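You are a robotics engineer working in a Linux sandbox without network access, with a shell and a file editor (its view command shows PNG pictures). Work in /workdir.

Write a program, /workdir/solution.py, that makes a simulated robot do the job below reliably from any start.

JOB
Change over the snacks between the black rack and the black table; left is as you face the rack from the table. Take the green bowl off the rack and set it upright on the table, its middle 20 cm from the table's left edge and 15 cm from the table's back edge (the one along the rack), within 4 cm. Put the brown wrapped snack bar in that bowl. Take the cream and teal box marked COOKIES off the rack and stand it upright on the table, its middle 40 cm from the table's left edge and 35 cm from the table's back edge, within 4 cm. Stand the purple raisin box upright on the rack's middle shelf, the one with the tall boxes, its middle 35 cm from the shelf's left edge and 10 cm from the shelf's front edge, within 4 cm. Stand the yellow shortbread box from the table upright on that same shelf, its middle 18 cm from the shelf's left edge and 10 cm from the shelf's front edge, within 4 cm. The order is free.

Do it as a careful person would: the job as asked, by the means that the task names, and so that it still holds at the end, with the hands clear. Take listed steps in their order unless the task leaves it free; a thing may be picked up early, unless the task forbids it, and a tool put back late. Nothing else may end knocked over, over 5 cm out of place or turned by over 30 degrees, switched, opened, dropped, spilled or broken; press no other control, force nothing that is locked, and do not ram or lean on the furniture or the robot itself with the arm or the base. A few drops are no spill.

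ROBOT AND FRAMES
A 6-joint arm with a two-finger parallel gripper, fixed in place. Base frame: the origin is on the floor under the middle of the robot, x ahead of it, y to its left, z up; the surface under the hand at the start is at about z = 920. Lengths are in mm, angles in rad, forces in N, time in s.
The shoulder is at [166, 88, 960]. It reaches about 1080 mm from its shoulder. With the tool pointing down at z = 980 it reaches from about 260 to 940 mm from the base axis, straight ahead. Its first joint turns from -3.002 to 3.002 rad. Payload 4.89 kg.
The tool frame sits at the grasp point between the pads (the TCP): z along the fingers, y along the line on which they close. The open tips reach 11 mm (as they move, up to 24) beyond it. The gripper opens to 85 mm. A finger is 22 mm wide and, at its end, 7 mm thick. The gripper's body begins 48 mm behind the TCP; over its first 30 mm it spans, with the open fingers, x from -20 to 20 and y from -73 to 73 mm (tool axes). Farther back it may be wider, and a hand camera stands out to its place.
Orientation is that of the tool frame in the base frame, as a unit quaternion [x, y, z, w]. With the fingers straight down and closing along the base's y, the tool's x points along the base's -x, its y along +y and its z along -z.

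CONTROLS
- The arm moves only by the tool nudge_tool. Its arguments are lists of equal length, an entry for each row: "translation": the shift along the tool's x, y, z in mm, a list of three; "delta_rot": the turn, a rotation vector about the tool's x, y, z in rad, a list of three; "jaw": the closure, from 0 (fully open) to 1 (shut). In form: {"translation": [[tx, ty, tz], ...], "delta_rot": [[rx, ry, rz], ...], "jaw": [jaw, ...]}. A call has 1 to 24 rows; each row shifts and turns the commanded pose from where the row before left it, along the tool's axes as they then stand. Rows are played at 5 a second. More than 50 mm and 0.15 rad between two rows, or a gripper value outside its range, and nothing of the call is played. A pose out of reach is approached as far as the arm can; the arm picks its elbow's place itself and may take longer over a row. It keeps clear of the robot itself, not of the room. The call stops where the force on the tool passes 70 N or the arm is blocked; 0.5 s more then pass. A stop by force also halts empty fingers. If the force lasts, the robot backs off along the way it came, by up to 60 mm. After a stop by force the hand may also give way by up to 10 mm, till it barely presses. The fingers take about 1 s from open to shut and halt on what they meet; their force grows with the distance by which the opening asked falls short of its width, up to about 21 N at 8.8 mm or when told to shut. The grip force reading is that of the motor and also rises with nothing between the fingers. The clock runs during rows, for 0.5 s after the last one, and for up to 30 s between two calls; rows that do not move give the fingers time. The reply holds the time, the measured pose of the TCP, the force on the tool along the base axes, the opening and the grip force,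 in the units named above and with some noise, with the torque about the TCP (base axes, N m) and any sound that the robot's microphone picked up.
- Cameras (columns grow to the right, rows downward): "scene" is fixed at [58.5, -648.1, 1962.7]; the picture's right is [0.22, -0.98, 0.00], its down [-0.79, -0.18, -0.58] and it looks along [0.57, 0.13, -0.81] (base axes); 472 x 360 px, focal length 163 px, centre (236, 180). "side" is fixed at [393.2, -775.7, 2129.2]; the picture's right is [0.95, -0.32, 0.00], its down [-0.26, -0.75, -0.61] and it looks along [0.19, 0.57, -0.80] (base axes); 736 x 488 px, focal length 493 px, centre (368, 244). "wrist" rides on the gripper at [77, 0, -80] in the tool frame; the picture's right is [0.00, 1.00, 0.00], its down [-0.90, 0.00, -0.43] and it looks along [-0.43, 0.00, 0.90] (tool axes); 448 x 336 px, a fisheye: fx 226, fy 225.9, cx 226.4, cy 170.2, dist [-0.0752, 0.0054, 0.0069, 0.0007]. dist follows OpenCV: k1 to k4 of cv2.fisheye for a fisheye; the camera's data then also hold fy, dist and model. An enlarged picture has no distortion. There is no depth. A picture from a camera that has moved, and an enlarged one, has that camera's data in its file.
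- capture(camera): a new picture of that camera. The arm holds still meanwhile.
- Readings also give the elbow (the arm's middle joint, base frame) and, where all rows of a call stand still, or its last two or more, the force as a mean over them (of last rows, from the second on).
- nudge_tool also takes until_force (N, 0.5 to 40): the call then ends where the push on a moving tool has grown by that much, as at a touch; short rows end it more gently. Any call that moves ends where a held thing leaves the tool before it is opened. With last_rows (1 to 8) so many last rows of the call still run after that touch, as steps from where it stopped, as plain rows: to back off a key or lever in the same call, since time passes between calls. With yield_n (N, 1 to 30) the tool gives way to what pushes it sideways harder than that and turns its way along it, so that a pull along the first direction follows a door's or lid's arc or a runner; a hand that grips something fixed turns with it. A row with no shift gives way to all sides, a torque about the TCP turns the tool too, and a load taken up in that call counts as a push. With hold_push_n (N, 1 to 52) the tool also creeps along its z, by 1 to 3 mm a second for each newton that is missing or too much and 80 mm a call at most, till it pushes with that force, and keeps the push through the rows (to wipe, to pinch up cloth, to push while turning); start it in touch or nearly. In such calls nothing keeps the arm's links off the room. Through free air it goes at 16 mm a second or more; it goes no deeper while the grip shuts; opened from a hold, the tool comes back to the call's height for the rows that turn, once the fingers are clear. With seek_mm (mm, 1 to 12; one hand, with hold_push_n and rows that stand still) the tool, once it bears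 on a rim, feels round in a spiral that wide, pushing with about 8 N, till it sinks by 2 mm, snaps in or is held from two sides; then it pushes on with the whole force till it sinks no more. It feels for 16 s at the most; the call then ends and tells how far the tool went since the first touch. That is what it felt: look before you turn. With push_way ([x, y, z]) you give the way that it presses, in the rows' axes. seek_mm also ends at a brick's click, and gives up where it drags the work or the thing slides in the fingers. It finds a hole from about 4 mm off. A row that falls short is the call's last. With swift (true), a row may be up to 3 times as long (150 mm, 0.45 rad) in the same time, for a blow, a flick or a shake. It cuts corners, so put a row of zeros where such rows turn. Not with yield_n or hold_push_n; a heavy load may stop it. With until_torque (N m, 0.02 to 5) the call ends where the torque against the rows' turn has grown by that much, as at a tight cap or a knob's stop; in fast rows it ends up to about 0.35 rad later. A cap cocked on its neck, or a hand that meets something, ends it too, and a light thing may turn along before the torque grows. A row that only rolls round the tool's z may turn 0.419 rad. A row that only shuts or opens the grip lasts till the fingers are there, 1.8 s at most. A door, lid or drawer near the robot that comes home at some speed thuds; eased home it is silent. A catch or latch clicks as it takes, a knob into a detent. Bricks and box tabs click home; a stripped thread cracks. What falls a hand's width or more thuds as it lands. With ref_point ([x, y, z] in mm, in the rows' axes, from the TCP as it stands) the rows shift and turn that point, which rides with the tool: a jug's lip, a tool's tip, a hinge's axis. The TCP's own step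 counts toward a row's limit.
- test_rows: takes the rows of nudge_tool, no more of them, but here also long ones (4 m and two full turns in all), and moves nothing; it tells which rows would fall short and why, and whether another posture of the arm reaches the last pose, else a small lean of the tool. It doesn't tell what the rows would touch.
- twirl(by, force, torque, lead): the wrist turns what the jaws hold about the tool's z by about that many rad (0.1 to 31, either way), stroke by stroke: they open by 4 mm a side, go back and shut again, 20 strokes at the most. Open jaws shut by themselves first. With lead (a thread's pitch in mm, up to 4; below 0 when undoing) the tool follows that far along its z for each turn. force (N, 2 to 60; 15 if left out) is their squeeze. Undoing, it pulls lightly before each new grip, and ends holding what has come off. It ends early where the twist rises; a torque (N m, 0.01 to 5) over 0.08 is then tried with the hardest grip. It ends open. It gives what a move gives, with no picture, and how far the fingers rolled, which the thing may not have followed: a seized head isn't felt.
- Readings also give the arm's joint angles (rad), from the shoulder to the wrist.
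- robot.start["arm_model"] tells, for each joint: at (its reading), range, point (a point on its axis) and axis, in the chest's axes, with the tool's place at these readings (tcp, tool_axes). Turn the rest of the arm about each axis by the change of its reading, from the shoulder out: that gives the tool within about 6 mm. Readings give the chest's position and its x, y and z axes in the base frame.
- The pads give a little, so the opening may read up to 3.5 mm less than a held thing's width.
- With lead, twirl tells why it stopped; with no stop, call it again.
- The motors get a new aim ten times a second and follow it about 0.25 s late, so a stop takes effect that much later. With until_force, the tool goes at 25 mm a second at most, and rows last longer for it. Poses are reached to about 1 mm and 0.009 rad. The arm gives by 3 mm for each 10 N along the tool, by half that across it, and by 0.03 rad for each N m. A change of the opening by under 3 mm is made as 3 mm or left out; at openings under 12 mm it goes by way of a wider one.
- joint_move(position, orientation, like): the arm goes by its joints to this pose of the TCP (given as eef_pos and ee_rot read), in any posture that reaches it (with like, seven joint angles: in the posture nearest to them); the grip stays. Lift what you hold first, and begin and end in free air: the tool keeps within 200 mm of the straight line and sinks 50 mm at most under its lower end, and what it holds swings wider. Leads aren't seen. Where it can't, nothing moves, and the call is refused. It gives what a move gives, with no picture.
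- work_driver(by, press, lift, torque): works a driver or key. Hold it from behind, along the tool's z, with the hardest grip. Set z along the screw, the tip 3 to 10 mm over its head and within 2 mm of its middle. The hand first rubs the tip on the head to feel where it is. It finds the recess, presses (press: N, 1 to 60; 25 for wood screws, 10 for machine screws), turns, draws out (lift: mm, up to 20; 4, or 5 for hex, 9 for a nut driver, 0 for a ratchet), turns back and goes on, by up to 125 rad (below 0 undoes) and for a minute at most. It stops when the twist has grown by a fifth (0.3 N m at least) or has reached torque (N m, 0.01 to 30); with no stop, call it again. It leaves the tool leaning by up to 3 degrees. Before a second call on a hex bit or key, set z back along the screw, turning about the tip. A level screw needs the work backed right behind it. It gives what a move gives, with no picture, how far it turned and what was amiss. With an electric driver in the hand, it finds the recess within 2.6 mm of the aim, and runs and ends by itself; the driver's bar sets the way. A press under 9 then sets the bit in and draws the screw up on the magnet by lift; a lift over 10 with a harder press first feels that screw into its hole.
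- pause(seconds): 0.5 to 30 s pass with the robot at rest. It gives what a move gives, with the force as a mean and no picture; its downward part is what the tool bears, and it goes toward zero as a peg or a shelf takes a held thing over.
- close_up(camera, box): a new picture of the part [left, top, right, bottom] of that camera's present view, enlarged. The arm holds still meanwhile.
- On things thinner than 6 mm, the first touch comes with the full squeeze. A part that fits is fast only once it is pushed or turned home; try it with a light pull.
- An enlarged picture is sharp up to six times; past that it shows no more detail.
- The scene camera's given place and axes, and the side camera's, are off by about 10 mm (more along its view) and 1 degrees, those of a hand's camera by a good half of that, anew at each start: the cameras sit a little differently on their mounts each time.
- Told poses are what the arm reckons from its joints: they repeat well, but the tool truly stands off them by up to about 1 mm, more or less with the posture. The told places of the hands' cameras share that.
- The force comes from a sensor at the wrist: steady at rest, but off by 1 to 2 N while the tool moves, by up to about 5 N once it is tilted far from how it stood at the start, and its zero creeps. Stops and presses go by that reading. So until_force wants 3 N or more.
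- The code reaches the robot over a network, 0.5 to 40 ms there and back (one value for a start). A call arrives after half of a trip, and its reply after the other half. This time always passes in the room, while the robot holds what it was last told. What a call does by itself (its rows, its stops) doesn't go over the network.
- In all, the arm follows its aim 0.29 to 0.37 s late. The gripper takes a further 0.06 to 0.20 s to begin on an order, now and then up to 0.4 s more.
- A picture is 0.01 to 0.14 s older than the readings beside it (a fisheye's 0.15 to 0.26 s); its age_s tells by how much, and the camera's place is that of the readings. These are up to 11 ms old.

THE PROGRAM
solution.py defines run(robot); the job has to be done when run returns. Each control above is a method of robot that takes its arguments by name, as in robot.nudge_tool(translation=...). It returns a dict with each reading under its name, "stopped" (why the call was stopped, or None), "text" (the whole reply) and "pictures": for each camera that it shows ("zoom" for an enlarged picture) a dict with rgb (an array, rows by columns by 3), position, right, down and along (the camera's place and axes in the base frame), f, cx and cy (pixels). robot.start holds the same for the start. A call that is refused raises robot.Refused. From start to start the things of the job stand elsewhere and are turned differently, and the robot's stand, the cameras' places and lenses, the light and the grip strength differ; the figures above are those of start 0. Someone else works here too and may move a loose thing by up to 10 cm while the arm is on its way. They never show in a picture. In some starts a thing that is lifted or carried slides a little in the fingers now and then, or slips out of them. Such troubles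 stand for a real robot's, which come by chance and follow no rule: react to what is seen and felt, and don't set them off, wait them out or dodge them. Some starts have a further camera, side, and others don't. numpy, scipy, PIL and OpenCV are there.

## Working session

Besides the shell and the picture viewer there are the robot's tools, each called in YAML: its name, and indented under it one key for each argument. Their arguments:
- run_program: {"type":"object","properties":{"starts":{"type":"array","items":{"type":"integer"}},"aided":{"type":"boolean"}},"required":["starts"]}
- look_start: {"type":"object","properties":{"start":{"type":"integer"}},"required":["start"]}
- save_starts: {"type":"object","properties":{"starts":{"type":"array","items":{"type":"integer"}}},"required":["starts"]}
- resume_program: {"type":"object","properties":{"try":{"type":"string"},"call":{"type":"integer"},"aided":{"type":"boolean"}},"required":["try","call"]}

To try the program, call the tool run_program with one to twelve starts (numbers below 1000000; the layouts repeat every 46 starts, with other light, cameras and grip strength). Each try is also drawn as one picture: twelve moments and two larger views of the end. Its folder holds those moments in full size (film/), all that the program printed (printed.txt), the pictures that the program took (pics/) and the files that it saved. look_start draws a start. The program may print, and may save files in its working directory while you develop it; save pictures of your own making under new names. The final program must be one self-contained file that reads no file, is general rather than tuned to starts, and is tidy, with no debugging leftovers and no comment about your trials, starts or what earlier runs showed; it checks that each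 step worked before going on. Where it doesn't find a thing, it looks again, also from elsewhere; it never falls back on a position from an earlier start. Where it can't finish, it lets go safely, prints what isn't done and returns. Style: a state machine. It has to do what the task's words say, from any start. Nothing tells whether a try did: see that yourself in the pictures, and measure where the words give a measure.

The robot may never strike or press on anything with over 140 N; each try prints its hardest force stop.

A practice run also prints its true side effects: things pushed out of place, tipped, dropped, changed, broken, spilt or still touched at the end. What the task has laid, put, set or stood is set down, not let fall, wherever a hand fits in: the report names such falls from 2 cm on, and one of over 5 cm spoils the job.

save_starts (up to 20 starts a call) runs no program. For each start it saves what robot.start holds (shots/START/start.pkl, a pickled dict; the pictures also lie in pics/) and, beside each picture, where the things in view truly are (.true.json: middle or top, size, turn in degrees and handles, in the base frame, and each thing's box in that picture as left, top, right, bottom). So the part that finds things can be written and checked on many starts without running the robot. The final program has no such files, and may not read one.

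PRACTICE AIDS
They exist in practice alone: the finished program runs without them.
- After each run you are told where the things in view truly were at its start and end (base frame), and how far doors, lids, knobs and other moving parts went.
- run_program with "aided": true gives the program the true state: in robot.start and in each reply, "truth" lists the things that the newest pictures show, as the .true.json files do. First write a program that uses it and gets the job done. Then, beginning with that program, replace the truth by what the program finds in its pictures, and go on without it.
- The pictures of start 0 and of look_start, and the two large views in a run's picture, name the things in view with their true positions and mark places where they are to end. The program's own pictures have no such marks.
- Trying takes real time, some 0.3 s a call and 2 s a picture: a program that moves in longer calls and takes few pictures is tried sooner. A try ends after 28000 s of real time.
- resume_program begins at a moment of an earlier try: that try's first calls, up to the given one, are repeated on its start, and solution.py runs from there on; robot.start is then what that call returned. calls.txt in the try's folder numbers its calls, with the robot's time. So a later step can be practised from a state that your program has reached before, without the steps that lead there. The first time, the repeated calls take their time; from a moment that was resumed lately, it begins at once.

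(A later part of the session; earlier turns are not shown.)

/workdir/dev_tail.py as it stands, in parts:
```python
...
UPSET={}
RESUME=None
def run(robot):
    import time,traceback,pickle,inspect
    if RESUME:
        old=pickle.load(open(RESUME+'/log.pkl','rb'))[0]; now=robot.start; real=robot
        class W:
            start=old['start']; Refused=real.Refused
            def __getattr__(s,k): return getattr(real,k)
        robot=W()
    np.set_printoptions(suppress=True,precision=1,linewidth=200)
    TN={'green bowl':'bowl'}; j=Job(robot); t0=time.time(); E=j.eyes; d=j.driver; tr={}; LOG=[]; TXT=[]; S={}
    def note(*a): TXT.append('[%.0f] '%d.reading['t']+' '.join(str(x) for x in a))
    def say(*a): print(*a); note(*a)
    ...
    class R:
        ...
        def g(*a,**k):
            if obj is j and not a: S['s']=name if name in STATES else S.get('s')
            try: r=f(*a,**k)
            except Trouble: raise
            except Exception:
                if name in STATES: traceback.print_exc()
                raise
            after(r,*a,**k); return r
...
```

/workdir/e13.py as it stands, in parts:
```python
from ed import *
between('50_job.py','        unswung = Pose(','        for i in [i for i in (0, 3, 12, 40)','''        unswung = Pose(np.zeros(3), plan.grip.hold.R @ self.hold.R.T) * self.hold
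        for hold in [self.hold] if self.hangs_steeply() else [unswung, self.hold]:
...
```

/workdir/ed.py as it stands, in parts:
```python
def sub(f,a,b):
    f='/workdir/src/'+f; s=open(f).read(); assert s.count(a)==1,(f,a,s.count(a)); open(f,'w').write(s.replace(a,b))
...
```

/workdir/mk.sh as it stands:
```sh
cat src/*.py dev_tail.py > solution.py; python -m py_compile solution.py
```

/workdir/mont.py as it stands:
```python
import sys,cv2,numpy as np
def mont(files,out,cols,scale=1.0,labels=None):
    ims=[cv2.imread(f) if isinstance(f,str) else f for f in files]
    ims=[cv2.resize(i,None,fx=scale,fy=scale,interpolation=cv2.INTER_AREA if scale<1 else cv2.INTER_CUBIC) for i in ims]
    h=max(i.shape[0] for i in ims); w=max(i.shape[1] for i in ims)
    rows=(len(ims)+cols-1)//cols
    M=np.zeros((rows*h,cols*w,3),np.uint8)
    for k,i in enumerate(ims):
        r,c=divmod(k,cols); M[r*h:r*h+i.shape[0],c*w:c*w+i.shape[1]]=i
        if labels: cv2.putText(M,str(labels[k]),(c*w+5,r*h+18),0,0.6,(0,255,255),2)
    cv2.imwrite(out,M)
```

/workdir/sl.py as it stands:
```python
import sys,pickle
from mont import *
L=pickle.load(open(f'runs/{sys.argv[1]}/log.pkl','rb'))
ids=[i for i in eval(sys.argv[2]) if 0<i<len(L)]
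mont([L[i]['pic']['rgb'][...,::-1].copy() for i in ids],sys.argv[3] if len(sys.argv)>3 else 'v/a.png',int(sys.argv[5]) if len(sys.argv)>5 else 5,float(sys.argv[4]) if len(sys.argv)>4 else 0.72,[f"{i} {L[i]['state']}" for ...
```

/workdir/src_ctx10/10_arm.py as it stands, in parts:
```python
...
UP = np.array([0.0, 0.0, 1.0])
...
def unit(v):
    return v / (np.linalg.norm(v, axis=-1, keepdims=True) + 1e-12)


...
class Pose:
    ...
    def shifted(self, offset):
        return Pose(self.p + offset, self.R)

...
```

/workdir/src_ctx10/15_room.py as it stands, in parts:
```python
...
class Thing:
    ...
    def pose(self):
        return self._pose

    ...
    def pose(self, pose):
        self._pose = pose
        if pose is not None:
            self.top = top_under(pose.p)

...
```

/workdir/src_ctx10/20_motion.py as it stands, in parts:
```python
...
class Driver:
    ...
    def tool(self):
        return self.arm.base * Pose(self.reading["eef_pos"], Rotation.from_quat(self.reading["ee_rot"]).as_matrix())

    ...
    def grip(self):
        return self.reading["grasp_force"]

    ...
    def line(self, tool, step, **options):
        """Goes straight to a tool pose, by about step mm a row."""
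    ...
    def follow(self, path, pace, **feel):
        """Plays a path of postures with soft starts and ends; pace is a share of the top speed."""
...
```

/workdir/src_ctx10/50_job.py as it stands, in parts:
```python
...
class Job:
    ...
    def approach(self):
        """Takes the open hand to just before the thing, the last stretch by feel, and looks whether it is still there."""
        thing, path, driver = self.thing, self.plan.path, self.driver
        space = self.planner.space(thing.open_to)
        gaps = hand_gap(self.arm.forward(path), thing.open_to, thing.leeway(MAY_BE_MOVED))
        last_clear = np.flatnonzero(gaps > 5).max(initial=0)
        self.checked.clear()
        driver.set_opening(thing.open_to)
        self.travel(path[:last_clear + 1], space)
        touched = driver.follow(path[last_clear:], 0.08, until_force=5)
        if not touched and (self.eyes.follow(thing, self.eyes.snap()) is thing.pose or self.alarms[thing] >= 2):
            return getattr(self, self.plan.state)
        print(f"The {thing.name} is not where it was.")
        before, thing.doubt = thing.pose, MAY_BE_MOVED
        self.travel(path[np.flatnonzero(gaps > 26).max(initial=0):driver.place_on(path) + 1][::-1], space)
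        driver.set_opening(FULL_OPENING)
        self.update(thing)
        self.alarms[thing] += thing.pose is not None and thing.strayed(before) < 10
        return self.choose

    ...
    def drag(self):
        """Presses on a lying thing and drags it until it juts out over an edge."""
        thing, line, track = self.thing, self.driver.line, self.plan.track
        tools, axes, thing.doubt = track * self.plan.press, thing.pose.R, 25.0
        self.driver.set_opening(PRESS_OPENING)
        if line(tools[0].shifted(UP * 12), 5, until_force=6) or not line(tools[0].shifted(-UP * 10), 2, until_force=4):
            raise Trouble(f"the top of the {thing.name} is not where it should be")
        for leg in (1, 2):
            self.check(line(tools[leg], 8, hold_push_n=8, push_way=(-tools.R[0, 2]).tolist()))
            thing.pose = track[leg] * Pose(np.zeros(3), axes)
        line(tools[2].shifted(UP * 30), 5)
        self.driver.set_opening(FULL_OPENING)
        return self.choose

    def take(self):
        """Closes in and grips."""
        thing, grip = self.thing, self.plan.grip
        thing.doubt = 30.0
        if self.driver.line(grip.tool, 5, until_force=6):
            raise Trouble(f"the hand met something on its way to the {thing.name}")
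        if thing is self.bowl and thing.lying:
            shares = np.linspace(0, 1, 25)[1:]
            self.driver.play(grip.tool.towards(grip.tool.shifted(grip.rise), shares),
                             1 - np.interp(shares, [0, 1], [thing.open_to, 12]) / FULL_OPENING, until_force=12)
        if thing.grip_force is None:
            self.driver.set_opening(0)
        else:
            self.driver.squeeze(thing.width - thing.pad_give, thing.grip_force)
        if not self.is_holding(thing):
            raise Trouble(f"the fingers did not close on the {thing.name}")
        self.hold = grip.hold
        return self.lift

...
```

run_program:
  starts: [1009,1042,1056,1066,1068,276,277,278,279,280,281,282]
  aided: false

```text
start 1009: the program ran to its end; ended at 751 s after 314 calls; force stops 0; side effects: none; picture: runs/067_start1009/film.png
truly, at the start (base frame, mm): bowl middle [861.0, 55.0, 1290.0], turned -38.0 degrees; black table top [709.0, -729.0, 920.0], turned -45.0 degrees; cookie box middle [932.0, -118.0, 1327.0], turned -94.0 degrees; raisin box middle [441.0, -327.0, 987.0], turned 84.0 degrees; rack's box shelf top [977.0, 83.0, 1265.0], turned -45.0 degrees; shortbread box middle [686.0, -473.0, 957.0], turned 45.0 degrees; snack bar middle [718.0, -334.0, 931.0], turned 132.0 degrees
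truly, at the end (base frame, mm): bowl middle [523.0, -160.0, 945.0], turned 50.0 degrees; black table top [709.0, -729.0, 920.0], turned -45.0 degrees; cookie box middle [517.0, -445.0, 982.0], turned -155.0 degrees; raisin box middle [769.0, -13.0, 1332.0], turned -136.0 degrees; rack's box shelf top [977.0, 83.0, 1265.0], turned -45.0 degrees; shortbread box middle [652.0, 114.0, 1302.0], turned 95.0 degrees; snack bar middle [513.0, -159.0, 959.0], turned 0.0 degrees; mug middle [790.0, -126.0, 1614.0], turned -98.0 degrees; bowl middle [912.0, -232.0, 1602.0], turned -45.0 degrees
truly, parts that move: pastry box flap turns from 0 (shut) to 170 (open) degrees: -0 at the start, -0 to -0 on the way, -0 at the end; left table drawer slides from 0 (shut) to 330 (open) mm: 0 at the start, 0 to 0 on the way, 0 at the end
  PLAY carry stopped in row 4: the held thing left the tool; the commande [ 291.4  110.3 1339.1] aim [ 378.9 -133.8 1269.6] [-0.5 -2.3  0.2]
carry: the green bowl has left the fingers
set_down: the green bowl has left the fingers
   inhand 49 lift raisi dc 18 [ 2.  3. 11.] tilt 4
The raisin box has shifted in the fingers.
   inhand 51 carry raisi dc 21 [-2. -3. -7.] tilt 5
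The raisin box has shifted in the fingers.
All done.
t 751 real 650 pics 69 room None

start 1042: the program ran to its end; ended at 537 s after 230 calls; force stops 0; side effects: none; picture: runs/067_start1042/film.png
truly, at the start (base frame, mm): bowl middle [811.0, 19.0, 1290.0], turned -50.0 degrees; black table top [744.0, -765.0, 920.0], turned -45.0 degrees; cookie box middle [964.0, -168.0, 1327.0], turned -129.0 degrees; raisin box middle [477.0, -327.0, 987.0], turned 54.0 degrees; rack's box shelf top [1012.0, 47.0, 1265.0], turned -45.0 degrees; shortbread box middle [721.0, -509.0, 957.0], turned 45.0 degrees; snack bar middle [678.0, -317.0, 931.0], turned 167.0 degrees
truly, at the end (base frame, mm): bowl middle [553.0, -199.0, 945.0], turned 51.0 degrees; black table top [744.0, -765.0, 920.0], turned -45.0 degrees; cookie box middle [552.0, -478.0, 982.0], turned -125.0 degrees; raisin box middle [805.0, -42.0, 1332.0], turned 35.0 degrees; rack's box shelf top [1012.0, 47.0, 1265.0], turned -45.0 degrees; shortbread box middle [685.0, 79.0, 1302.0], turned 85.0 degrees; snack bar middle [546.0, -193.0, 959.0], turned 150.0 degrees; mug middle [825.0, -161.0, 1614.0], turned -98.0 degrees; bowl middle [947.0, -268.0, 1602.0], turned -45.0 degrees
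truly, parts that move: pastry box flap turns from 0 (shut) to 170 (open) degrees: -0 at the start, -0 to -0 on the way, -0 at the end; left table drawer slides from 0 (shut) to 330 (open) mm: 0 at the start, 0 to 0 on the way, 0 at the end
All done.
t 537 real 469 pics 54 room None

start 1056: the program ran to its end; ended at 553 s after 237 calls; force stops 0; side effects: none; picture: runs/067_start1056/film.png
truly, at the start (base frame, mm): bowl middle [830.0, -55.0, 1290.0], turned -48.0 degrees; black table top [709.0, -800.0, 920.0], turned -45.0 degrees; cookie box middle [961.0, -162.0, 1327.0], turned 44.0 degrees; raisin box middle [412.0, -390.0, 987.0], turned 139.0 degrees; rack's box shelf top [977.0, 12.0, 1265.0], turned -45.0 degrees; shortbread box middle [686.0, -544.0, 957.0], turned 45.0 degrees; snack bar middle [641.0, -332.0, 931.0], turned -138.0 degrees
truly, at the end (base frame, mm): bowl middle [520.0, -230.0, 945.0], turned 52.0 degrees; cookie box middle [518.0, -513.0, 982.0], turned 45.0 degrees; raisin box middle [769.0, -76.0, 1332.0], turned -166.0 degrees; rack's box shelf top [977.0, 12.0, 1265.0], turned -45.0 degrees; shortbread box middle [650.0, 44.0, 1302.0], turned 76.0 degrees; snack bar middle [510.0, -227.0, 958.0], turned 165.0 degrees; mug middle [790.0, -197.0, 1614.0], turned -98.0 degrees; bowl middle [911.0, -303.0, 1602.0], turned -45.0 degrees
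truly, parts that move: pastry box flap turns from 0 (shut) to 170 (open) degrees: -0 at the start, -0 to -0 on the way, -0 at the end; oat cereal box flap turns from 0 (shut) to 170 (open) degrees: -0 at the start, -0 to -0 on the way, -0 at the end
All done.
t 553 real 498 pics 54 room None

start 1066: the program ran to its end; ended at 627 s after 271 calls; force stops 0; side effects: none; picture: runs/067_start1066/film.png
truly, at the start (base frame, mm): bowl middle [833.0, 14.0, 1290.0], turned 30.0 degrees; black table top [815.0, -694.0, 920.0], turned -45.0 degrees; cookie box middle [1052.0, -120.0, 1327.0], turned 2.0 degrees; raisin box middle [559.0, -271.0, 987.0], turned -49.0 degrees; rack's box shelf top [1083.0, 118.0, 1265.0], turned -45.0 degrees; shortbread box middle [803.0, -442.0, 957.0], turned -168.0 degrees; snack bar middle [855.0, -259.0, 931.0], turned 77.0 degrees
truly, at the end (base frame, mm): bowl middle [623.0, -125.0, 945.0], turned 140.0 degrees; black table top [815.0, -694.0, 920.0], turned -45.0 degrees; cookie box middle [620.0, -408.0, 982.0], turned 65.0 degrees; raisin box middle [874.0, 29.0, 1332.0], turned 4.0 degrees; rack's box shelf top [1083.0, 118.0, 1265.0], turned -45.0 degrees; shortbread box middle [756.0, 151.0, 1302.0], turned -145.0 degrees; snack bar middle [615.0, -123.0, 960.0], turned -16.0 degrees; mug middle [896.0, -90.0, 1614.0], turned -98.0 degrees; bowl middle [1018.0, -197.0, 1602.0], turned -45.0 degrees
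truly, parts that move: pastry box flap turns from 0 (shut) to 170 (open) degrees: -0 at the start, -0 to -0 on the way, -0 at the end; left table drawer slides from 0 (shut) to 330 (open) mm: 0 at the start, 0 to 0 on the way, 0 at the end
All done.
t 627 real 567 pics 64 room None

start 1068: the program ran to its end; ended at 683 s after 284 calls; force stops 0; side effects: none; picture: runs/067_start1068/film.png
truly, at the start (base frame, mm): bowl middle [1018.0, 126.0, 1290.0], turned -41.0 degrees; black table top [886.0, -694.0, 920.0], turned -45.0 degrees; cookie box middle [1100.0, -106.0, 1327.0], turned 120.0 degrees; raisin box middle [571.0, -314.0, 987.0], turned 125.0 degrees; rack's box shelf top [1154.0, 118.0, 1265.0], turned -45.0 degrees; shortbread box middle [863.0, -438.0, 957.0], turned 45.0 degrees; snack bar middle [795.0, -66.0, 931.0], turned -35.0 degrees
truly, at the end (base frame, mm): bowl middle [691.0, -126.0, 945.0], turned 62.0 degrees; black table top [886.0, -694.0, 920.0], turned -45.0 degrees; cookie box middle [688.0, -414.0, 982.0], turned -135.0 degrees; raisin box middle [945.0, 31.0, 1332.0], turned -165.0 degrees; rack's box shelf top [1154.0, 118.0, 1265.0], turned -45.0 degrees; shortbread box middle [824.0, 150.0, 1302.0], turned 75.0 degrees; snack bar middle [682.0, -125.0, 959.0], turned 0.0 degrees; mug middle [967.0, -90.0, 1614.0], turned -98.0 degrees; bowl middle [1088.0, -197.0, 1602.0], turned -45.0 degrees
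  STROKE [ 474.7  151.8 1327. ] -15.0 [ 379.5  193.3 1335.4] [[-0.81, 0.2, 0.56], [0.59, 0.28, 0.76], [-0.0, 0.94, -0.34]]
  STROKE [ 489.8  140.2 1327. ] 169.0 [ 392.1  177.5 1335.4] [[-0.75, 0.23, 0.62], [0.66, 0.26, 0.7], [-0.0, 0.94, -0.34]]
   inhand 29 lift cooki dc 20 [-3.  2. 15.] tilt 3
The cookie box has shifted in the fingers.
All done.
t 682 real 571 pics 64 room None

start 276: the program ran to its end; ended at 982 s after 409 calls; force stops 0; side effects: none; picture: runs/067_start276/film.png
truly, at the start (base frame, mm): bowl middle [742.0, -39.0, 1290.0], turned 131.0 degrees; black table top [709.0, -729.0, 920.0], turned -45.0 degrees; cookie box middle [948.0, -120.0, 1327.0], turned 121.0 degrees; raisin box middle [422.0, -276.0, 987.0], turned -146.0 degrees; rack's box shelf top [977.0, 83.0, 1265.0], turned -45.0 degrees; shortbread box middle [680.0, -490.0, 957.0], turned -156.0 degrees; snack bar middle [716.0, -251.0, 931.0], turned 6.0 degrees; mug middle [790.0, -126.0, 1614.0], turned -98.0 degrees
truly, at the end (base frame, mm): bowl middle [515.0, -160.0, 945.0], turned -124.0 degrees; black table top [709.0, -729.0, 920.0], turned -45.0 degrees; cookie box middle [513.0, -442.0, 982.0], turned 25.0 degrees; raisin box middle [764.0, -4.0, 1332.0], turned -135.0 degrees; rack's box shelf top [977.0, 83.0, 1265.0], turned -45.0 degrees; shortbread box middle [645.0, 116.0, 1302.0], turned -105.0 degrees; snack bar middle [506.0, -156.0, 958.0], turned -15.0 degrees; mug middle [790.0, -126.0, 1614.0], turned -98.0 degrees; bowl middle [912.0, -232.0, 1602.0], turned -45.0 degrees; kettle corn box middle [1046.0, -290.0, 1345.0], turned 41.0 degrees
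truly, parts that move: pastry box flap turns from 0 (shut) to 170 (open) degrees: -0 at the start, -0 to -0 on the way, -0 at the end; left table drawer slides from 0 (shut) to 330 (open) mm: 0 at the start, 0 to 0 on the way, 0 at the end
  down cookie box dz 17
  follow 27 shortbread box [ 76. -43.   0.] err None
The shortbread box is not where it was.
  TEXT carry ['heard: thud']
  PLAY carry stopped in row 6: the held thing left the tool; the commande [ 454.1 -153.1 1366.5] aim [ 316.6   -4.2 1361.4] [-1.   0.6 -0.6]
carry: the shortbread box has left the fingers
  way_up 37 shortbread box 2 1.0 tilt 90
  way_up 48 shortbread box 2 -1.0 tilt 90
  DRAG shortbread box [422.8 -85.2 942.5] [[423.0, -85.0, 942.0], [235.0, -524.0, 942.0], [250.0, -811.0, 942.0]] 0.0 [-0.  0. -1.]
drag: the top of the shortbread box is not where it should be
  way_up 51 shortbread box 2 -1.0 tilt 90
  DRAG shortbread box [423.  -85.  942.5] [[423.0, -85.0, 942.0], [235.0, -524.0, 942.0], [250.0, -811.0, 942.0]] 0.0 [-0.  0. -1.]
  PLAY drag None [ 359.3 -231.9  984.5] aim [ 360.5 -231.6  998. ] [-0.1  2.7  7.9]
  PLAY drag None [ 298.3 -377.7  984.1] aim [ 297.8 -377.8  993.4] [2.6 3.2 7.7]
  way_up 54 shortbread box 2 -1.0 tilt 90
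  DRAG shortbread box [ 272.2 -723.7  942.5] [[272.0, -724.0, 942.0], [272.0, -724.0, 942.0], [280.0, -811.0, 942.0]] 0.0 [-0.2  0.2 -0.9]
  way_up 57 shortbread box 2 -1.0 tilt 90
  PLAY carry stopped in row 17: the held thing left the tool; the command [ 297.9 -716.3 1087.6] aim [ 298.4 -715.6 1088.2] [-1.5  0.9 -1. ]
carry: the shortbread box has left the fingers
  way_up 63 shortbread box 2 -1.0 tilt 90
  DRAG shortbread box [ 307.  -646.7  942.5] [[307.0, -647.0, 942.0], [307.0, -647.0, 942.0], [310.0, -811.0, 942.0]] 0.0 [-0.2  0.3 -0.9]
  way_up 66 shortbread box 2 1.0 tilt 90
  misses 74 snack bar None
All done.
t 982 real 799 pics 89 room None

start 277: the program ran to its end; ended at 787 s after 333 calls; force stops 0; side effects: none; picture: runs/067_start277/film.png
truly, at the start (base frame, mm): bowl middle [769.0, -549.0, 1290.0], turned -2.0 degrees; black table top [86.0, -967.0, 920.0], turned -90.0 degrees; cookie box middle [696.0, -708.0, 1327.0], turned 31.0 degrees; raisin box middle [214.0, -473.0, 987.0], turned -57.0 degrees; rack's box shelf top [849.0, -583.0, 1265.0], turned -90.0 degrees; shortbread box middle [318.0, -779.0, 957.0], turned -4.0 degrees; snack bar middle [377.0, -660.0, 931.0], turned -56.0 degrees
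truly, at the end (base frame, mm): bowl middle [350.0, -428.0, 945.0], turned 110.0 degrees; black table top [86.0, -967.0, 920.0], turned -90.0 degrees; cookie box middle [151.0, -626.0, 982.0], turned 19.0 degrees; raisin box middle [638.0, -497.0, 1332.0], turned 150.0 degrees; rack's box shelf top [849.0, -583.0, 1265.0], turned -90.0 degrees; shortbread box middle [639.0, -327.0, 1302.0], turned 39.0 degrees; snack bar middle [347.0, -420.0, 959.0], turned -60.0 degrees; mug middle [569.0, -598.0, 1614.0], turned -143.0 degrees; bowl middle [580.0, -759.0, 1602.0], turned -90.0 degrees
truly, parts that move: pastry box flap turns from 0 (shut) to 170 (open) degrees: -0 at the start, -0 to -0 on the way, -0 at the end
take: the fingers did not close on the snack bar
   inhand 57 carry raisi dc 24 [-1.  2. 13.] tilt 8
The raisin box has shifted in the fingers.
All done.
t 787 real 642 pics 73 room None

start 278: the program ran to its end; ended at 672 s after 291 calls; force stops 0; side effects: none; picture: runs/067_start278/film.png
truly, at the start (base frame, mm): bowl middle [822.0, -92.0, 1290.0], turned -45.0 degrees; black table top [744.0, -765.0, 920.0], turned -45.0 degrees; cookie box middle [903.0, -247.0, 1327.0], turned -50.0 degrees; raisin box middle [496.0, -336.0, 987.0], turned -141.0 degrees; rack's box shelf top [1012.0, 47.0, 1265.0], turned -45.0 degrees; shortbread box middle [759.0, -482.0, 957.0], turned -39.0 degrees; snack bar middle [694.0, -229.0, 931.0], turned 36.0 degrees
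truly, at the end (base frame, mm): bowl middle [553.0, -195.0, 945.0], turned 74.0 degrees; black table top [744.0, -765.0, 920.0], turned -45.0 degrees; cookie box middle [551.0, -478.0, 982.0], turned 45.0 degrees; raisin box middle [803.0, -41.0, 1332.0], turned -145.0 degrees; rack's box shelf top [1012.0, 47.0, 1265.0], turned -45.0 degrees; shortbread box middle [683.0, 80.0, 1302.0], turned 35.0 degrees; snack bar middle [539.0, -193.0, 957.0], turned 2.0 degrees; mug middle [825.0, -161.0, 1614.0], turned -98.0 degrees; bowl middle [947.0, -268.0, 1602.0], turned -45.0 degrees
truly, parts that move: pastry box flap turns from 0 (shut) to 170 (open) degrees: -0 at the start, -0 to -0 on the way, -0 at the end
  follow 13 green bowl [-54.  64.   0.] err None
The green bowl is not where it was.
All done.
t 672 real 581 pics 69 room None

start 279: the program ran to its end; ended at 599 s after 254 calls; force stops 0; side effects: none; picture: runs/067_start279/film.png
truly, at the start (base frame, mm): bowl middle [769.0, -11.0, 1290.0], turned 132.0 degrees; black table top [745.0, -764.0, 920.0], turned -45.0 degrees; cookie box middle [957.0, -164.0, 1327.0], turned 12.0 degrees; raisin box middle [436.0, -331.0, 987.0], turned -122.0 degrees; rack's box shelf top [1012.0, 47.0, 1265.0], turned -45.0 degrees; shortbread box middle [721.0, -509.0, 957.0], turned 45.0 degrees; snack bar middle [731.0, -312.0, 931.0], turned 23.0 degrees
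truly, at the end (base frame, mm): bowl middle [553.0, -195.0, 945.0], turned -129.0 degrees; black table top [745.0, -764.0, 920.0], turned -45.0 degrees; cookie box middle [548.0, -478.0, 982.0], turned 35.0 degrees; raisin box middle [800.0, -39.0, 1332.0], turned -145.0 degrees; rack's box shelf top [1012.0, 47.0, 1265.0], turned -45.0 degrees; shortbread box middle [681.0, 80.0, 1302.0], turned 85.0 degrees; snack bar middle [546.0, -192.0, 959.0], turned -15.0 degrees; mug middle [825.0, -161.0, 1614.0], turned -98.0 degrees; bowl middle [947.0, -268.0, 1602.0], turned -45.0 degrees
truly, parts that move: pastry box flap turns from 0 (shut) to 170 (open) degrees: -0 at the start, -0 to -0 on the way, -0 at the end
  TEXT carry ['heard: thud']
  PLAY carry stopped in row 17: the held thing left the tool; the command [ 263.8 -144.3 1028.5] aim [ 266.  -144.2 1015.9] [-0.1  0.   0.6]
carry: the green bowl has left the fingers
All done.
t 599 real 515 pics 59 room None

start 280: the program ran to its end; ended at 904 s after 356 calls; force stops 0; side effects: none; picture: runs/067_start280/film.png
truly, at the start (base frame, mm): bowl middle [643.0, -546.0, 1290.0], turned 139.0 degrees; black table top [-14.0, -1017.0, 920.0], turned -90.0 degrees; cookie box middle [576.0, -779.0, 1327.0], turned 38.0 degrees; raisin box middle [53.0, -528.0, 987.0], turned -22.0 degrees; rack's box shelf top [749.0, -633.0, 1265.0], turned -90.0 degrees; shortbread box middle [127.0, -827.0, 957.0], turned 15.0 degrees; snack bar middle [377.0, -762.0, 931.0], turned -78.0 degrees
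truly, at the end (base frame, mm): bowl middle [249.0, -479.0, 945.0], turned -148.0 degrees; black table top [-14.0, -1017.0, 920.0], turned -90.0 degrees; cookie box middle [49.0, -679.0, 982.0], turned 10.0 degrees; raisin box middle [538.0, -548.0, 1332.0], turned 170.0 degrees; rack's box shelf top [749.0, -633.0, 1265.0], turned -90.0 degrees; shortbread box middle [537.0, -379.0, 1302.0], turned 30.0 degrees; snack bar middle [260.0, -479.0, 958.0], turned -180.0 degrees; mug middle [469.0, -648.0, 1614.0], turned -143.0 degrees; bowl middle [480.0, -809.0, 1602.0], turned -90.0 degrees; kettle corn box middle [534.0, -945.0, 1345.0], turned -4.0 degrees; mug middle [469.0, -980.0, 1613.0], turned -142.0 degrees
  PLAY carry stopped in row 6: the held thing left the tool; the commande [ 260.7  107.1 1364.4] aim [ 388.1  -36.6 1377. ] [0.  0.8 1.9]
carry: the green bowl has left the fingers
set_down: the cookie box has left the fingers
  way_up 33 cookie box 2 1.0 tilt 0
  follow 41 shortbread box [-58.  42.   0.] err None
The shortbread box is not where it was.
  down shortbread box dz 43
All done.
t 904 real 704 pics 75 room None

start 281: the program ran to its end; ended at 588 s after 245 calls; force stops 0; side effects: none; picture: runs/067_start281/film.png
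truly, at the start (base frame, mm): bowl middle [940.0, 11.0, 1290.0], turned 103.0 degrees; black table top [815.0, -764.0, 920.0], turned -45.0 degrees; cookie box middle [964.0, -234.0, 1327.0], turned -46.0 degrees; raisin box middle [504.0, -322.0, 987.0], turned -54.0 degrees; rack's box shelf top [1083.0, 47.0, 1265.0], turned -45.0 degrees; shortbread box middle [792.0, -509.0, 957.0], turned 45.0 degrees; snack bar middle [752.0, -341.0, 931.0], turned -81.0 degrees
truly, at the end (base frame, mm): bowl middle [626.0, -191.0, 945.0], turned -160.0 degrees; black table top [815.0, -764.0, 920.0], turned -45.0 degrees; cookie box middle [620.0, -480.0, 982.0], turned 5.0 degrees; raisin box middle [874.0, -38.0, 1332.0], turned 35.0 degrees; rack's box shelf top [1083.0, 47.0, 1265.0], turned -45.0 degrees; shortbread box middle [755.0, 84.0, 1302.0], turned 75.0 degrees; snack bar middle [617.0, -189.0, 959.0], turned 179.0 degrees; mug middle [896.0, -161.0, 1614.0], turned -98.0 degrees; bowl middle [1018.0, -268.0, 1602.0], turned -45.0 degrees
truly, parts that move: left table drawer slides from 0 (shut) to 330 (open) mm: 0 at the start, 0 to 0 on the way, 0 at the end
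   inhand 19 lift cooki dc 67 [26. -2.  2.] tilt 24
The cookie box has shifted in the fingers.
   inhand 20 carry cooki dc 88 [-33.   5.  -1.] tilt 8
The cookie box has shifted in the fingers.
All done.
t 588 real 484 pics 55 room None

start 282: the program ran to its end; ended at 586 s after 242 calls; force stops 0; side effects: none; picture: runs/067_start282/film.png
truly, at the start (base frame, mm): bowl middle [963.0, 114.0, 1290.0], turned -79.0 degrees; black table top [815.0, -694.0, 920.0], turned -45.0 degrees; cookie box middle [1001.0, -144.0, 1327.0], turned 19.0 degrees; raisin box middle [501.0, -254.0, 987.0], turned -9.0 degrees; rack's box shelf top [1083.0, 118.0, 1265.0], turned -45.0 degrees; shortbread box middle [828.0, -415.0, 957.0], turned 58.0 degrees; snack bar middle [771.0, -174.0, 931.0], turned 55.0 degrees
truly, at the end (base frame, mm): bowl middle [626.0, -119.0, 945.0], turned 21.0 degrees; black table top [815.0, -694.0, 920.0], turned -45.0 degrees; cookie box middle [624.0, -408.0, 982.0], turned 45.0 degrees; raisin box middle [875.0, 28.0, 1332.0], turned -124.0 degrees; rack's box shelf top [1083.0, 118.0, 1265.0], turned -45.0 degrees; shortbread box middle [756.0, 152.0, 1302.0], turned 85.0 degrees; snack bar middle [617.0, -118.0, 959.0], turned 0.0 degrees; mug middle [896.0, -90.0, 1614.0], turned -98.0 degrees; bowl middle [1018.0, -197.0, 1602.0], turned -45.0 degrees; kettle corn box middle [1152.0, -255.0, 1345.0], turned 41.0 degrees
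All done.
t 586 real 488 pics 55 room None
```

```bash
cd /workdir && grep -nE "short|drag|DRAG" runs/067_start276/notes.txt | cut -c1-140 | sed -n 8,45p; echo; grep -A8 -E "PLAN snack" runs/067_start277/notes.txt | cut -c1-120 | head -22; echo; grep -A14 -E "PLAN (cookie|short)" runs/067_start280/notes.txt | cut -c1-120 | grep -vE "tune|ask" | head -70
```

```text
37:[362]   follow 32 shortbread box same err None
41:[372]    inhand 33 lift short dc 0 [0. 0. 0.] tilt 0
44:[403]   search 35 shortbread box 2 merit 1.67 [421. -82. 942.] yaw 55 tilt 90 err None
45:[420]   search 37 shortbread box 2 merit 1.55 [415. -78. 942.] yaw 55 tilt 90 err None
46:[420]   way_up 37 shortbread box 2 1.0 tilt 90
59:[533]   search 48 shortbread box 2 merit 1.61 [423. -85. 942.] yaw 56 tilt 90 err None
60:[533]   way_up 48 shortbread box 2 -1.0 tilt 90
61:[533]   DRAG shortbread box [422.8 -85.2 942.5] [[423.0, -85.0, 942.0], [235.0, -524.0, 942.0], [250.0, -811.0, 942.0]] 0.0 [-0.  0. -1.]
62:[547]   follow 49 shortbread box same err None
63:[575]   search 51 shortbread box 2 merit 1.64 [423. -85. 942.] yaw 56 tilt 90 err None
64:[575]   way_up 51 shortbread box 2 -1.0 tilt 90
65:[575]   DRAG shortbread box [423.  -85.  942.5] [[423.0, -85.0, 942.0], [235.0, -524.0, 942.0], [250.0, -811.0, 942.0]] 0.0 [-0.  0. -1.]
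66:[591]   follow 52 shortbread box same err None
67:[602]   PLAY drag None [ 359.3 -231.9  984.5] aim [ 360.5 -231.6  998. ] [-0.1  2.7  7.9]
68:[607]   PLAY drag None [ 298.3 -377.7  984.1] aim [ 297.8 -377.8  993.4] [2.6 3.2 7.7]
69:[640]   search 54 shortbread box 2 merit 1.80 [ 272. -724.  942.] yaw 59 tilt 90 err None
70:[640]   way_up 54 shortbread box 2 -1.0 tilt 90
71:[640]   DRAG shortbread box [ 272.2 -723.7  942.5] [[272.0, -724.0, 942.0], [272.0, -724.0, 942.0], [280.0, -811.0, 942.0]] 0.0 [-0.2  0.
72:[654]   follow 55 shortbread box same err None
73:[683]   search 57 shortbread box 2 merit 1.69 [ 281. -803.  942.] yaw 55 tilt 90 err None
74:[683]   way_up 57 shortbread box 2 -1.0 tilt 90
75:[683] PLAN shortbread box az36 dip-0 cam-0.0 cost10 lowFalse to [  99.  139. 1302.]
76:[703]   follow 58 shortbread box same err None
80:[714]    inhand 59 lift short dc 0 [0. 0. 0.] tilt 90
82:[738]   search 61 shortbread box 2 merit 1.87 [ 307. -647.  942.] yaw 80 tilt 90 err None
83:[754]   search 63 shortbread box 2 merit 1.86 [ 307. -647.  942.] yaw 80 tilt 90 err None
84:[754]   way_up 63 shortbread box 2 -1.0 tilt 90
85:[754]   DRAG shortbread box [ 307.  -646.7  942.5] [[307.0, -647.0, 942.0], [307.0, -647.0, 942.0], [310.0, -811.0, 942.0]] 0.0 [-0.2  0.
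86:[766]   follow 64 shortbread box same err None
87:[794]   search 66 shortbread box 2 merit 1.71 [ 311. -805.  942.] yaw -99 tilt 90 err None
88:[794]   way_up 66 shortbread box 2 1.0 tilt 90
89:[794] PLAN shortbread box az42 dip-0 cam-0.0 cost7 lowFalse to [  99.  139. 1302.]
90:[815]   follow 67 shortbread box same err None
94:[826]    inhand 68 lift short dc 0 [0. 0. 0.] tilt 90
95:[837]    inhand 69 carry short dc 0 [0. 0. 0.] tilt 13
96:[843]    inhand 70 carry short dc 0 [0. 0. 0.] tilt 0
98:[863]   search 72 shortbread box 2 merit 2.16 [  97.  141. 1302.] yaw 120 tilt 0 err None
112:[973]   search 86 shortbread box 2 merit 2.20 [  97.  141. 1302.] yaw 119 tilt 0 err None

[448] PLAN snack bar az35 dip90 cam-0.0 cost0 lowFalse to [ 192. -153.  964.]
[460]   follow 41 snack bar same err None
[465]    ask 38.2 38.4 0.9
[467]    ask 30.5 30.8 0.9
[487]   search 43 snack bar 2 merit 2.09 [ 368. -138.  930.] yaw 39 tilt 0 err None
[502]   search 45 raisin box 2 merit 1.92 [ 244. -285.  988.] yaw 33 tilt 0 err None
[526]   search 47 green bowl 2 merit 2.07 [ 198. -148.  944.] yaw 0 tilt 0 err None
[526] PLAN snack bar az39 dip90 cam-0.0 cost0 lowFalse to [ 191. -152.  964.]
[532]   follow 48 snack bar same err None
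[538]    ask 38.2 38.4 0.0
[539]    ask 30.5 33.6 11.9
[539] took 33.6 11.9 give 0.32
[546]   follow 49 green bowl same err None
[553] down dz -6.2 [-0.7  1.2  0.1] 33.6 11.9
[575]   search 51 green bowl 2 merit 1.59 [ 200. -146.  944.] yaw 0 tilt 0 err None
[589]   search 53 raisin box 2 merit 1.90 [ 245. -285.  988.] yaw 34 tilt 0 err None

[291] PLAN cookie box az81 dip20 cam0.9 cost63 lowTrue to [ 300.  135. 1327.]
[318]   follow 23 cookie box same err None
[326] took 34.0 10.3 give 0.42
[337] down dz 0.4 [-0.6  0.6  4.3] 34.0 9.9
[358]   search 25 cookie box 2 merit 1.73 [ 303.  141. 1327.] yaw 69 tilt 0 err None
[358] PLAN cookie box az69 dip15 cam1.0 cost24 lowFalse to [ 400. -350.  982.]
[388]   follow 26 cookie box same err None
[396] took 34.0 10.1 give 0.42
[399]    inhand 27 lift cooki dc 0 [0. 0. 0.] tilt 0
[416]    inhand 28 carry cooki dc 0 [0. 0. 0.] tilt 3
[422]    inhand 29 carry cooki dc 0 [0. 0. 0.] tilt 0
[448]   search 31 cookie box 2 merit 2.16 [ 402. -365.  982.] yaw 104 tilt 0 err None
[466]   search 33 cookie box 2 merit 2.32 [ 402. -363.  982.] yaw 104 tilt 0 err None
[466]   way_up 33 cookie box 2 1.0 tilt 0
[466] PLAN cookie box az-76 dip65 cam-0.4 cost14 lowFalse to [ 400. -350.  982.]
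[480]   follow 34 cookie box same err None
[488] took 34.0 10.3 give 0.42
[491]    inhand 35 lift cooki dc 0 [0. 0. 0.] tilt 0
[495]    inhand 36 carry cooki dc 0 [0. 0. 0.] tilt 0
[503] down dz 0.2 [ 0.3  0.5 -1.1] 34.0 10.4
[528]   search 38 cookie box 2 merit 2.24 [ 401. -350.  982.] yaw 100 tilt 0 err None
[544]   search 40 shortbread box 2 merit 1.97 [ 548. -272.  958.] yaw 105 tilt 0 err None
[544] PLAN shortbread box az89 dip30 cam0.9 cost34 lowFalse to [  99.  139. 1302.]
[560]   follow 41 shortbread box [-58.  42.   0.] err None
[580]   search 43 shortbread box 2 merit 2.11 [ 490. -228.  958.] yaw 105 tilt 0 err None
[601]   search 45 shortbread box 2 merit 2.12 [ 490. -228.  958.] yaw 106 tilt 0 err None
[601] PLAN shortbread box az106 dip45 cam-0.7 cost35 lowFalse to [  99.  139. 1302.]
[610]   follow 46 shortbread box same err None
[618] took 41.6 8.8 give 0.42
[622]    inhand 47 lift short dc 0 [0. 0. 0.] tilt 0
[633]    inhand 48 carry short dc 0 [0. 0. 0.] tilt 1
[639]    inhand 49 carry short dc 0 [0. 0. 0.] tilt 0
[643]    inhand 50 set_down short dc 0 [0. 0. 0.] tilt 0
[643] down dz 42.7 [ 0.5 -0.2  0.7] 41.6 8.8
[643]   down shortbread box dz 43
[674]   search 52 shortbread box 2 merit 1.97 [ 100.  138. 1302.] yaw 120 tilt 0 err None
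[697]   search 54 raisin box 2 merit 1.78 [ 249. -347.  988.] yaw 68 tilt 0 err None
[697] PLAN raisin box az-104 dip27 cam-0.9 cost14 lowFalse to [ 269.  139. 1332.]
[709]   follow 55 raisin box same err None
```

```bash
cd /workdir && python sl.py 067_start276 'range(47,68)' v/a.png 0.5 6
```

```text
(no output)
```

View /workdir/v/a.png

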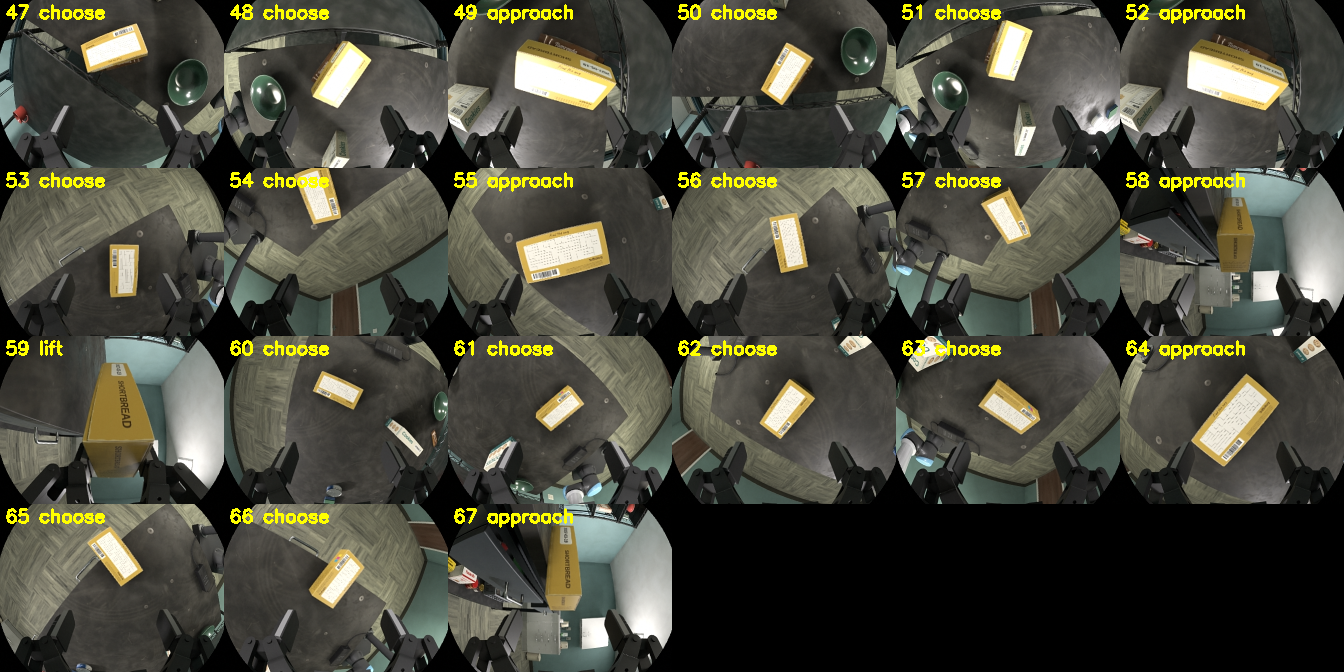

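```bash
cd /workdir && grep -E "snack" runs/067_start277/notes.txt | cut -c1-120; python sl.py 067_start277 '[37,38,41,42,43,48]' v/a.png 0.9 3
```

```text
[77]   search 10 snack bar 8 merit 2.08 [ 432. -123.  930.] yaw 34 tilt 0 err None
[448]   search 40 snack bar 2 merit 2.00 [ 431. -119.  930.] yaw 35 tilt 0 err None
[448] PLAN snack bar az35 dip90 cam-0.0 cost0 lowFalse to [ 192. -153.  964.]
[460]   follow 41 snack bar same err None
[487]   search 43 snack bar 2 merit 2.09 [ 368. -138.  930.] yaw 39 tilt 0 err None
[526] PLAN snack bar az39 dip90 cam-0.0 cost0 lowFalse to [ 191. -152.  964.]
[532]   follow 48 snack bar same err None
```

View /workdir/v/a.png

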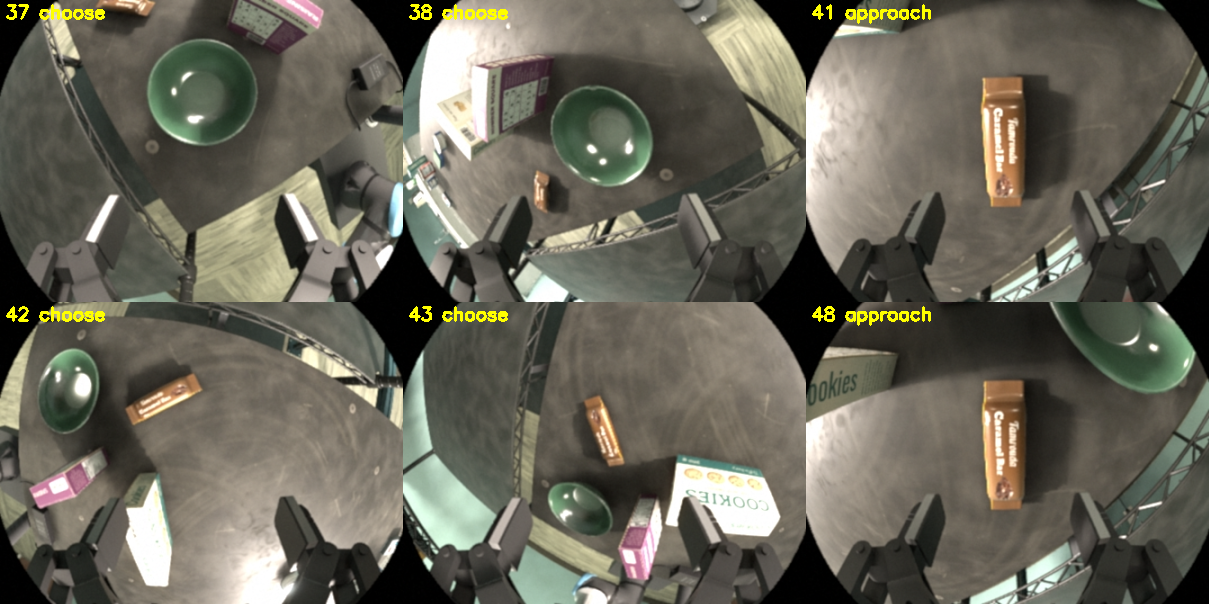

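```bash
cd /workdir; python - <<'E'
from ed import *
sub('50_job.py','self.driver.line(grip.tool, 5, until_force=6)','self.driver.line(grip.tool, 3, until_force=6)')
sub('50_job.py','''        if line(tools[0].shifted(UP * 12), 5, until_force=6) or not line(tools[0].shifted(-UP * 10), 2, until_force=4):''','''        if line(tools[0].shifted(UP * 28), 3, until_force=6) or not line(tools[0].shifted(-UP * 10), 2, until_force=4):''')
E
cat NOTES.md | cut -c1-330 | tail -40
```

```text
(no output)
```

```bash
cd /workdir && python - <<'E'
from ed import *
sub('50_job.py','driver.follow(path[last_clear:], 0.08, until_force=5)','driver.follow(path[last_clear:], 0.055, until_force=5)')
s=open('dev_tail.py').read()
s=s.replace("    if RESUME:\n        def again","""    if MISPLACE:
        # practice only: believe a box to stand elsewhere, so that a finger comes down on it
        pf=j.plan_for; done=set()
        def pf2(t,mr):
            p=pf(t,mr)
            if p and p.state=='take' and isinstance(t,Box) and t not in done and not p.low:
                done.add(t); g=p.grip; keep=t.pose; a=unit(g.tool.R[:,2]*[1,1,0]); t.pose=t.pose.shifted(a*MISPLACE[0]+g.tool.R[:,1]*MISPLACE[1]); q=pf(t,mr)
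                say('  MISPLACED',t.name,bool(q))
                if q: return q
                t.pose=keep
            return p
        j.plan_for=pf2
    if RESUME:
        def again""").replace("RESUME=None","RESUME=None\nMISPLACE=(70,46)")
open('dev_tail.py','w').write(s)
E
sh mk.sh
```

```text
(no output)
```

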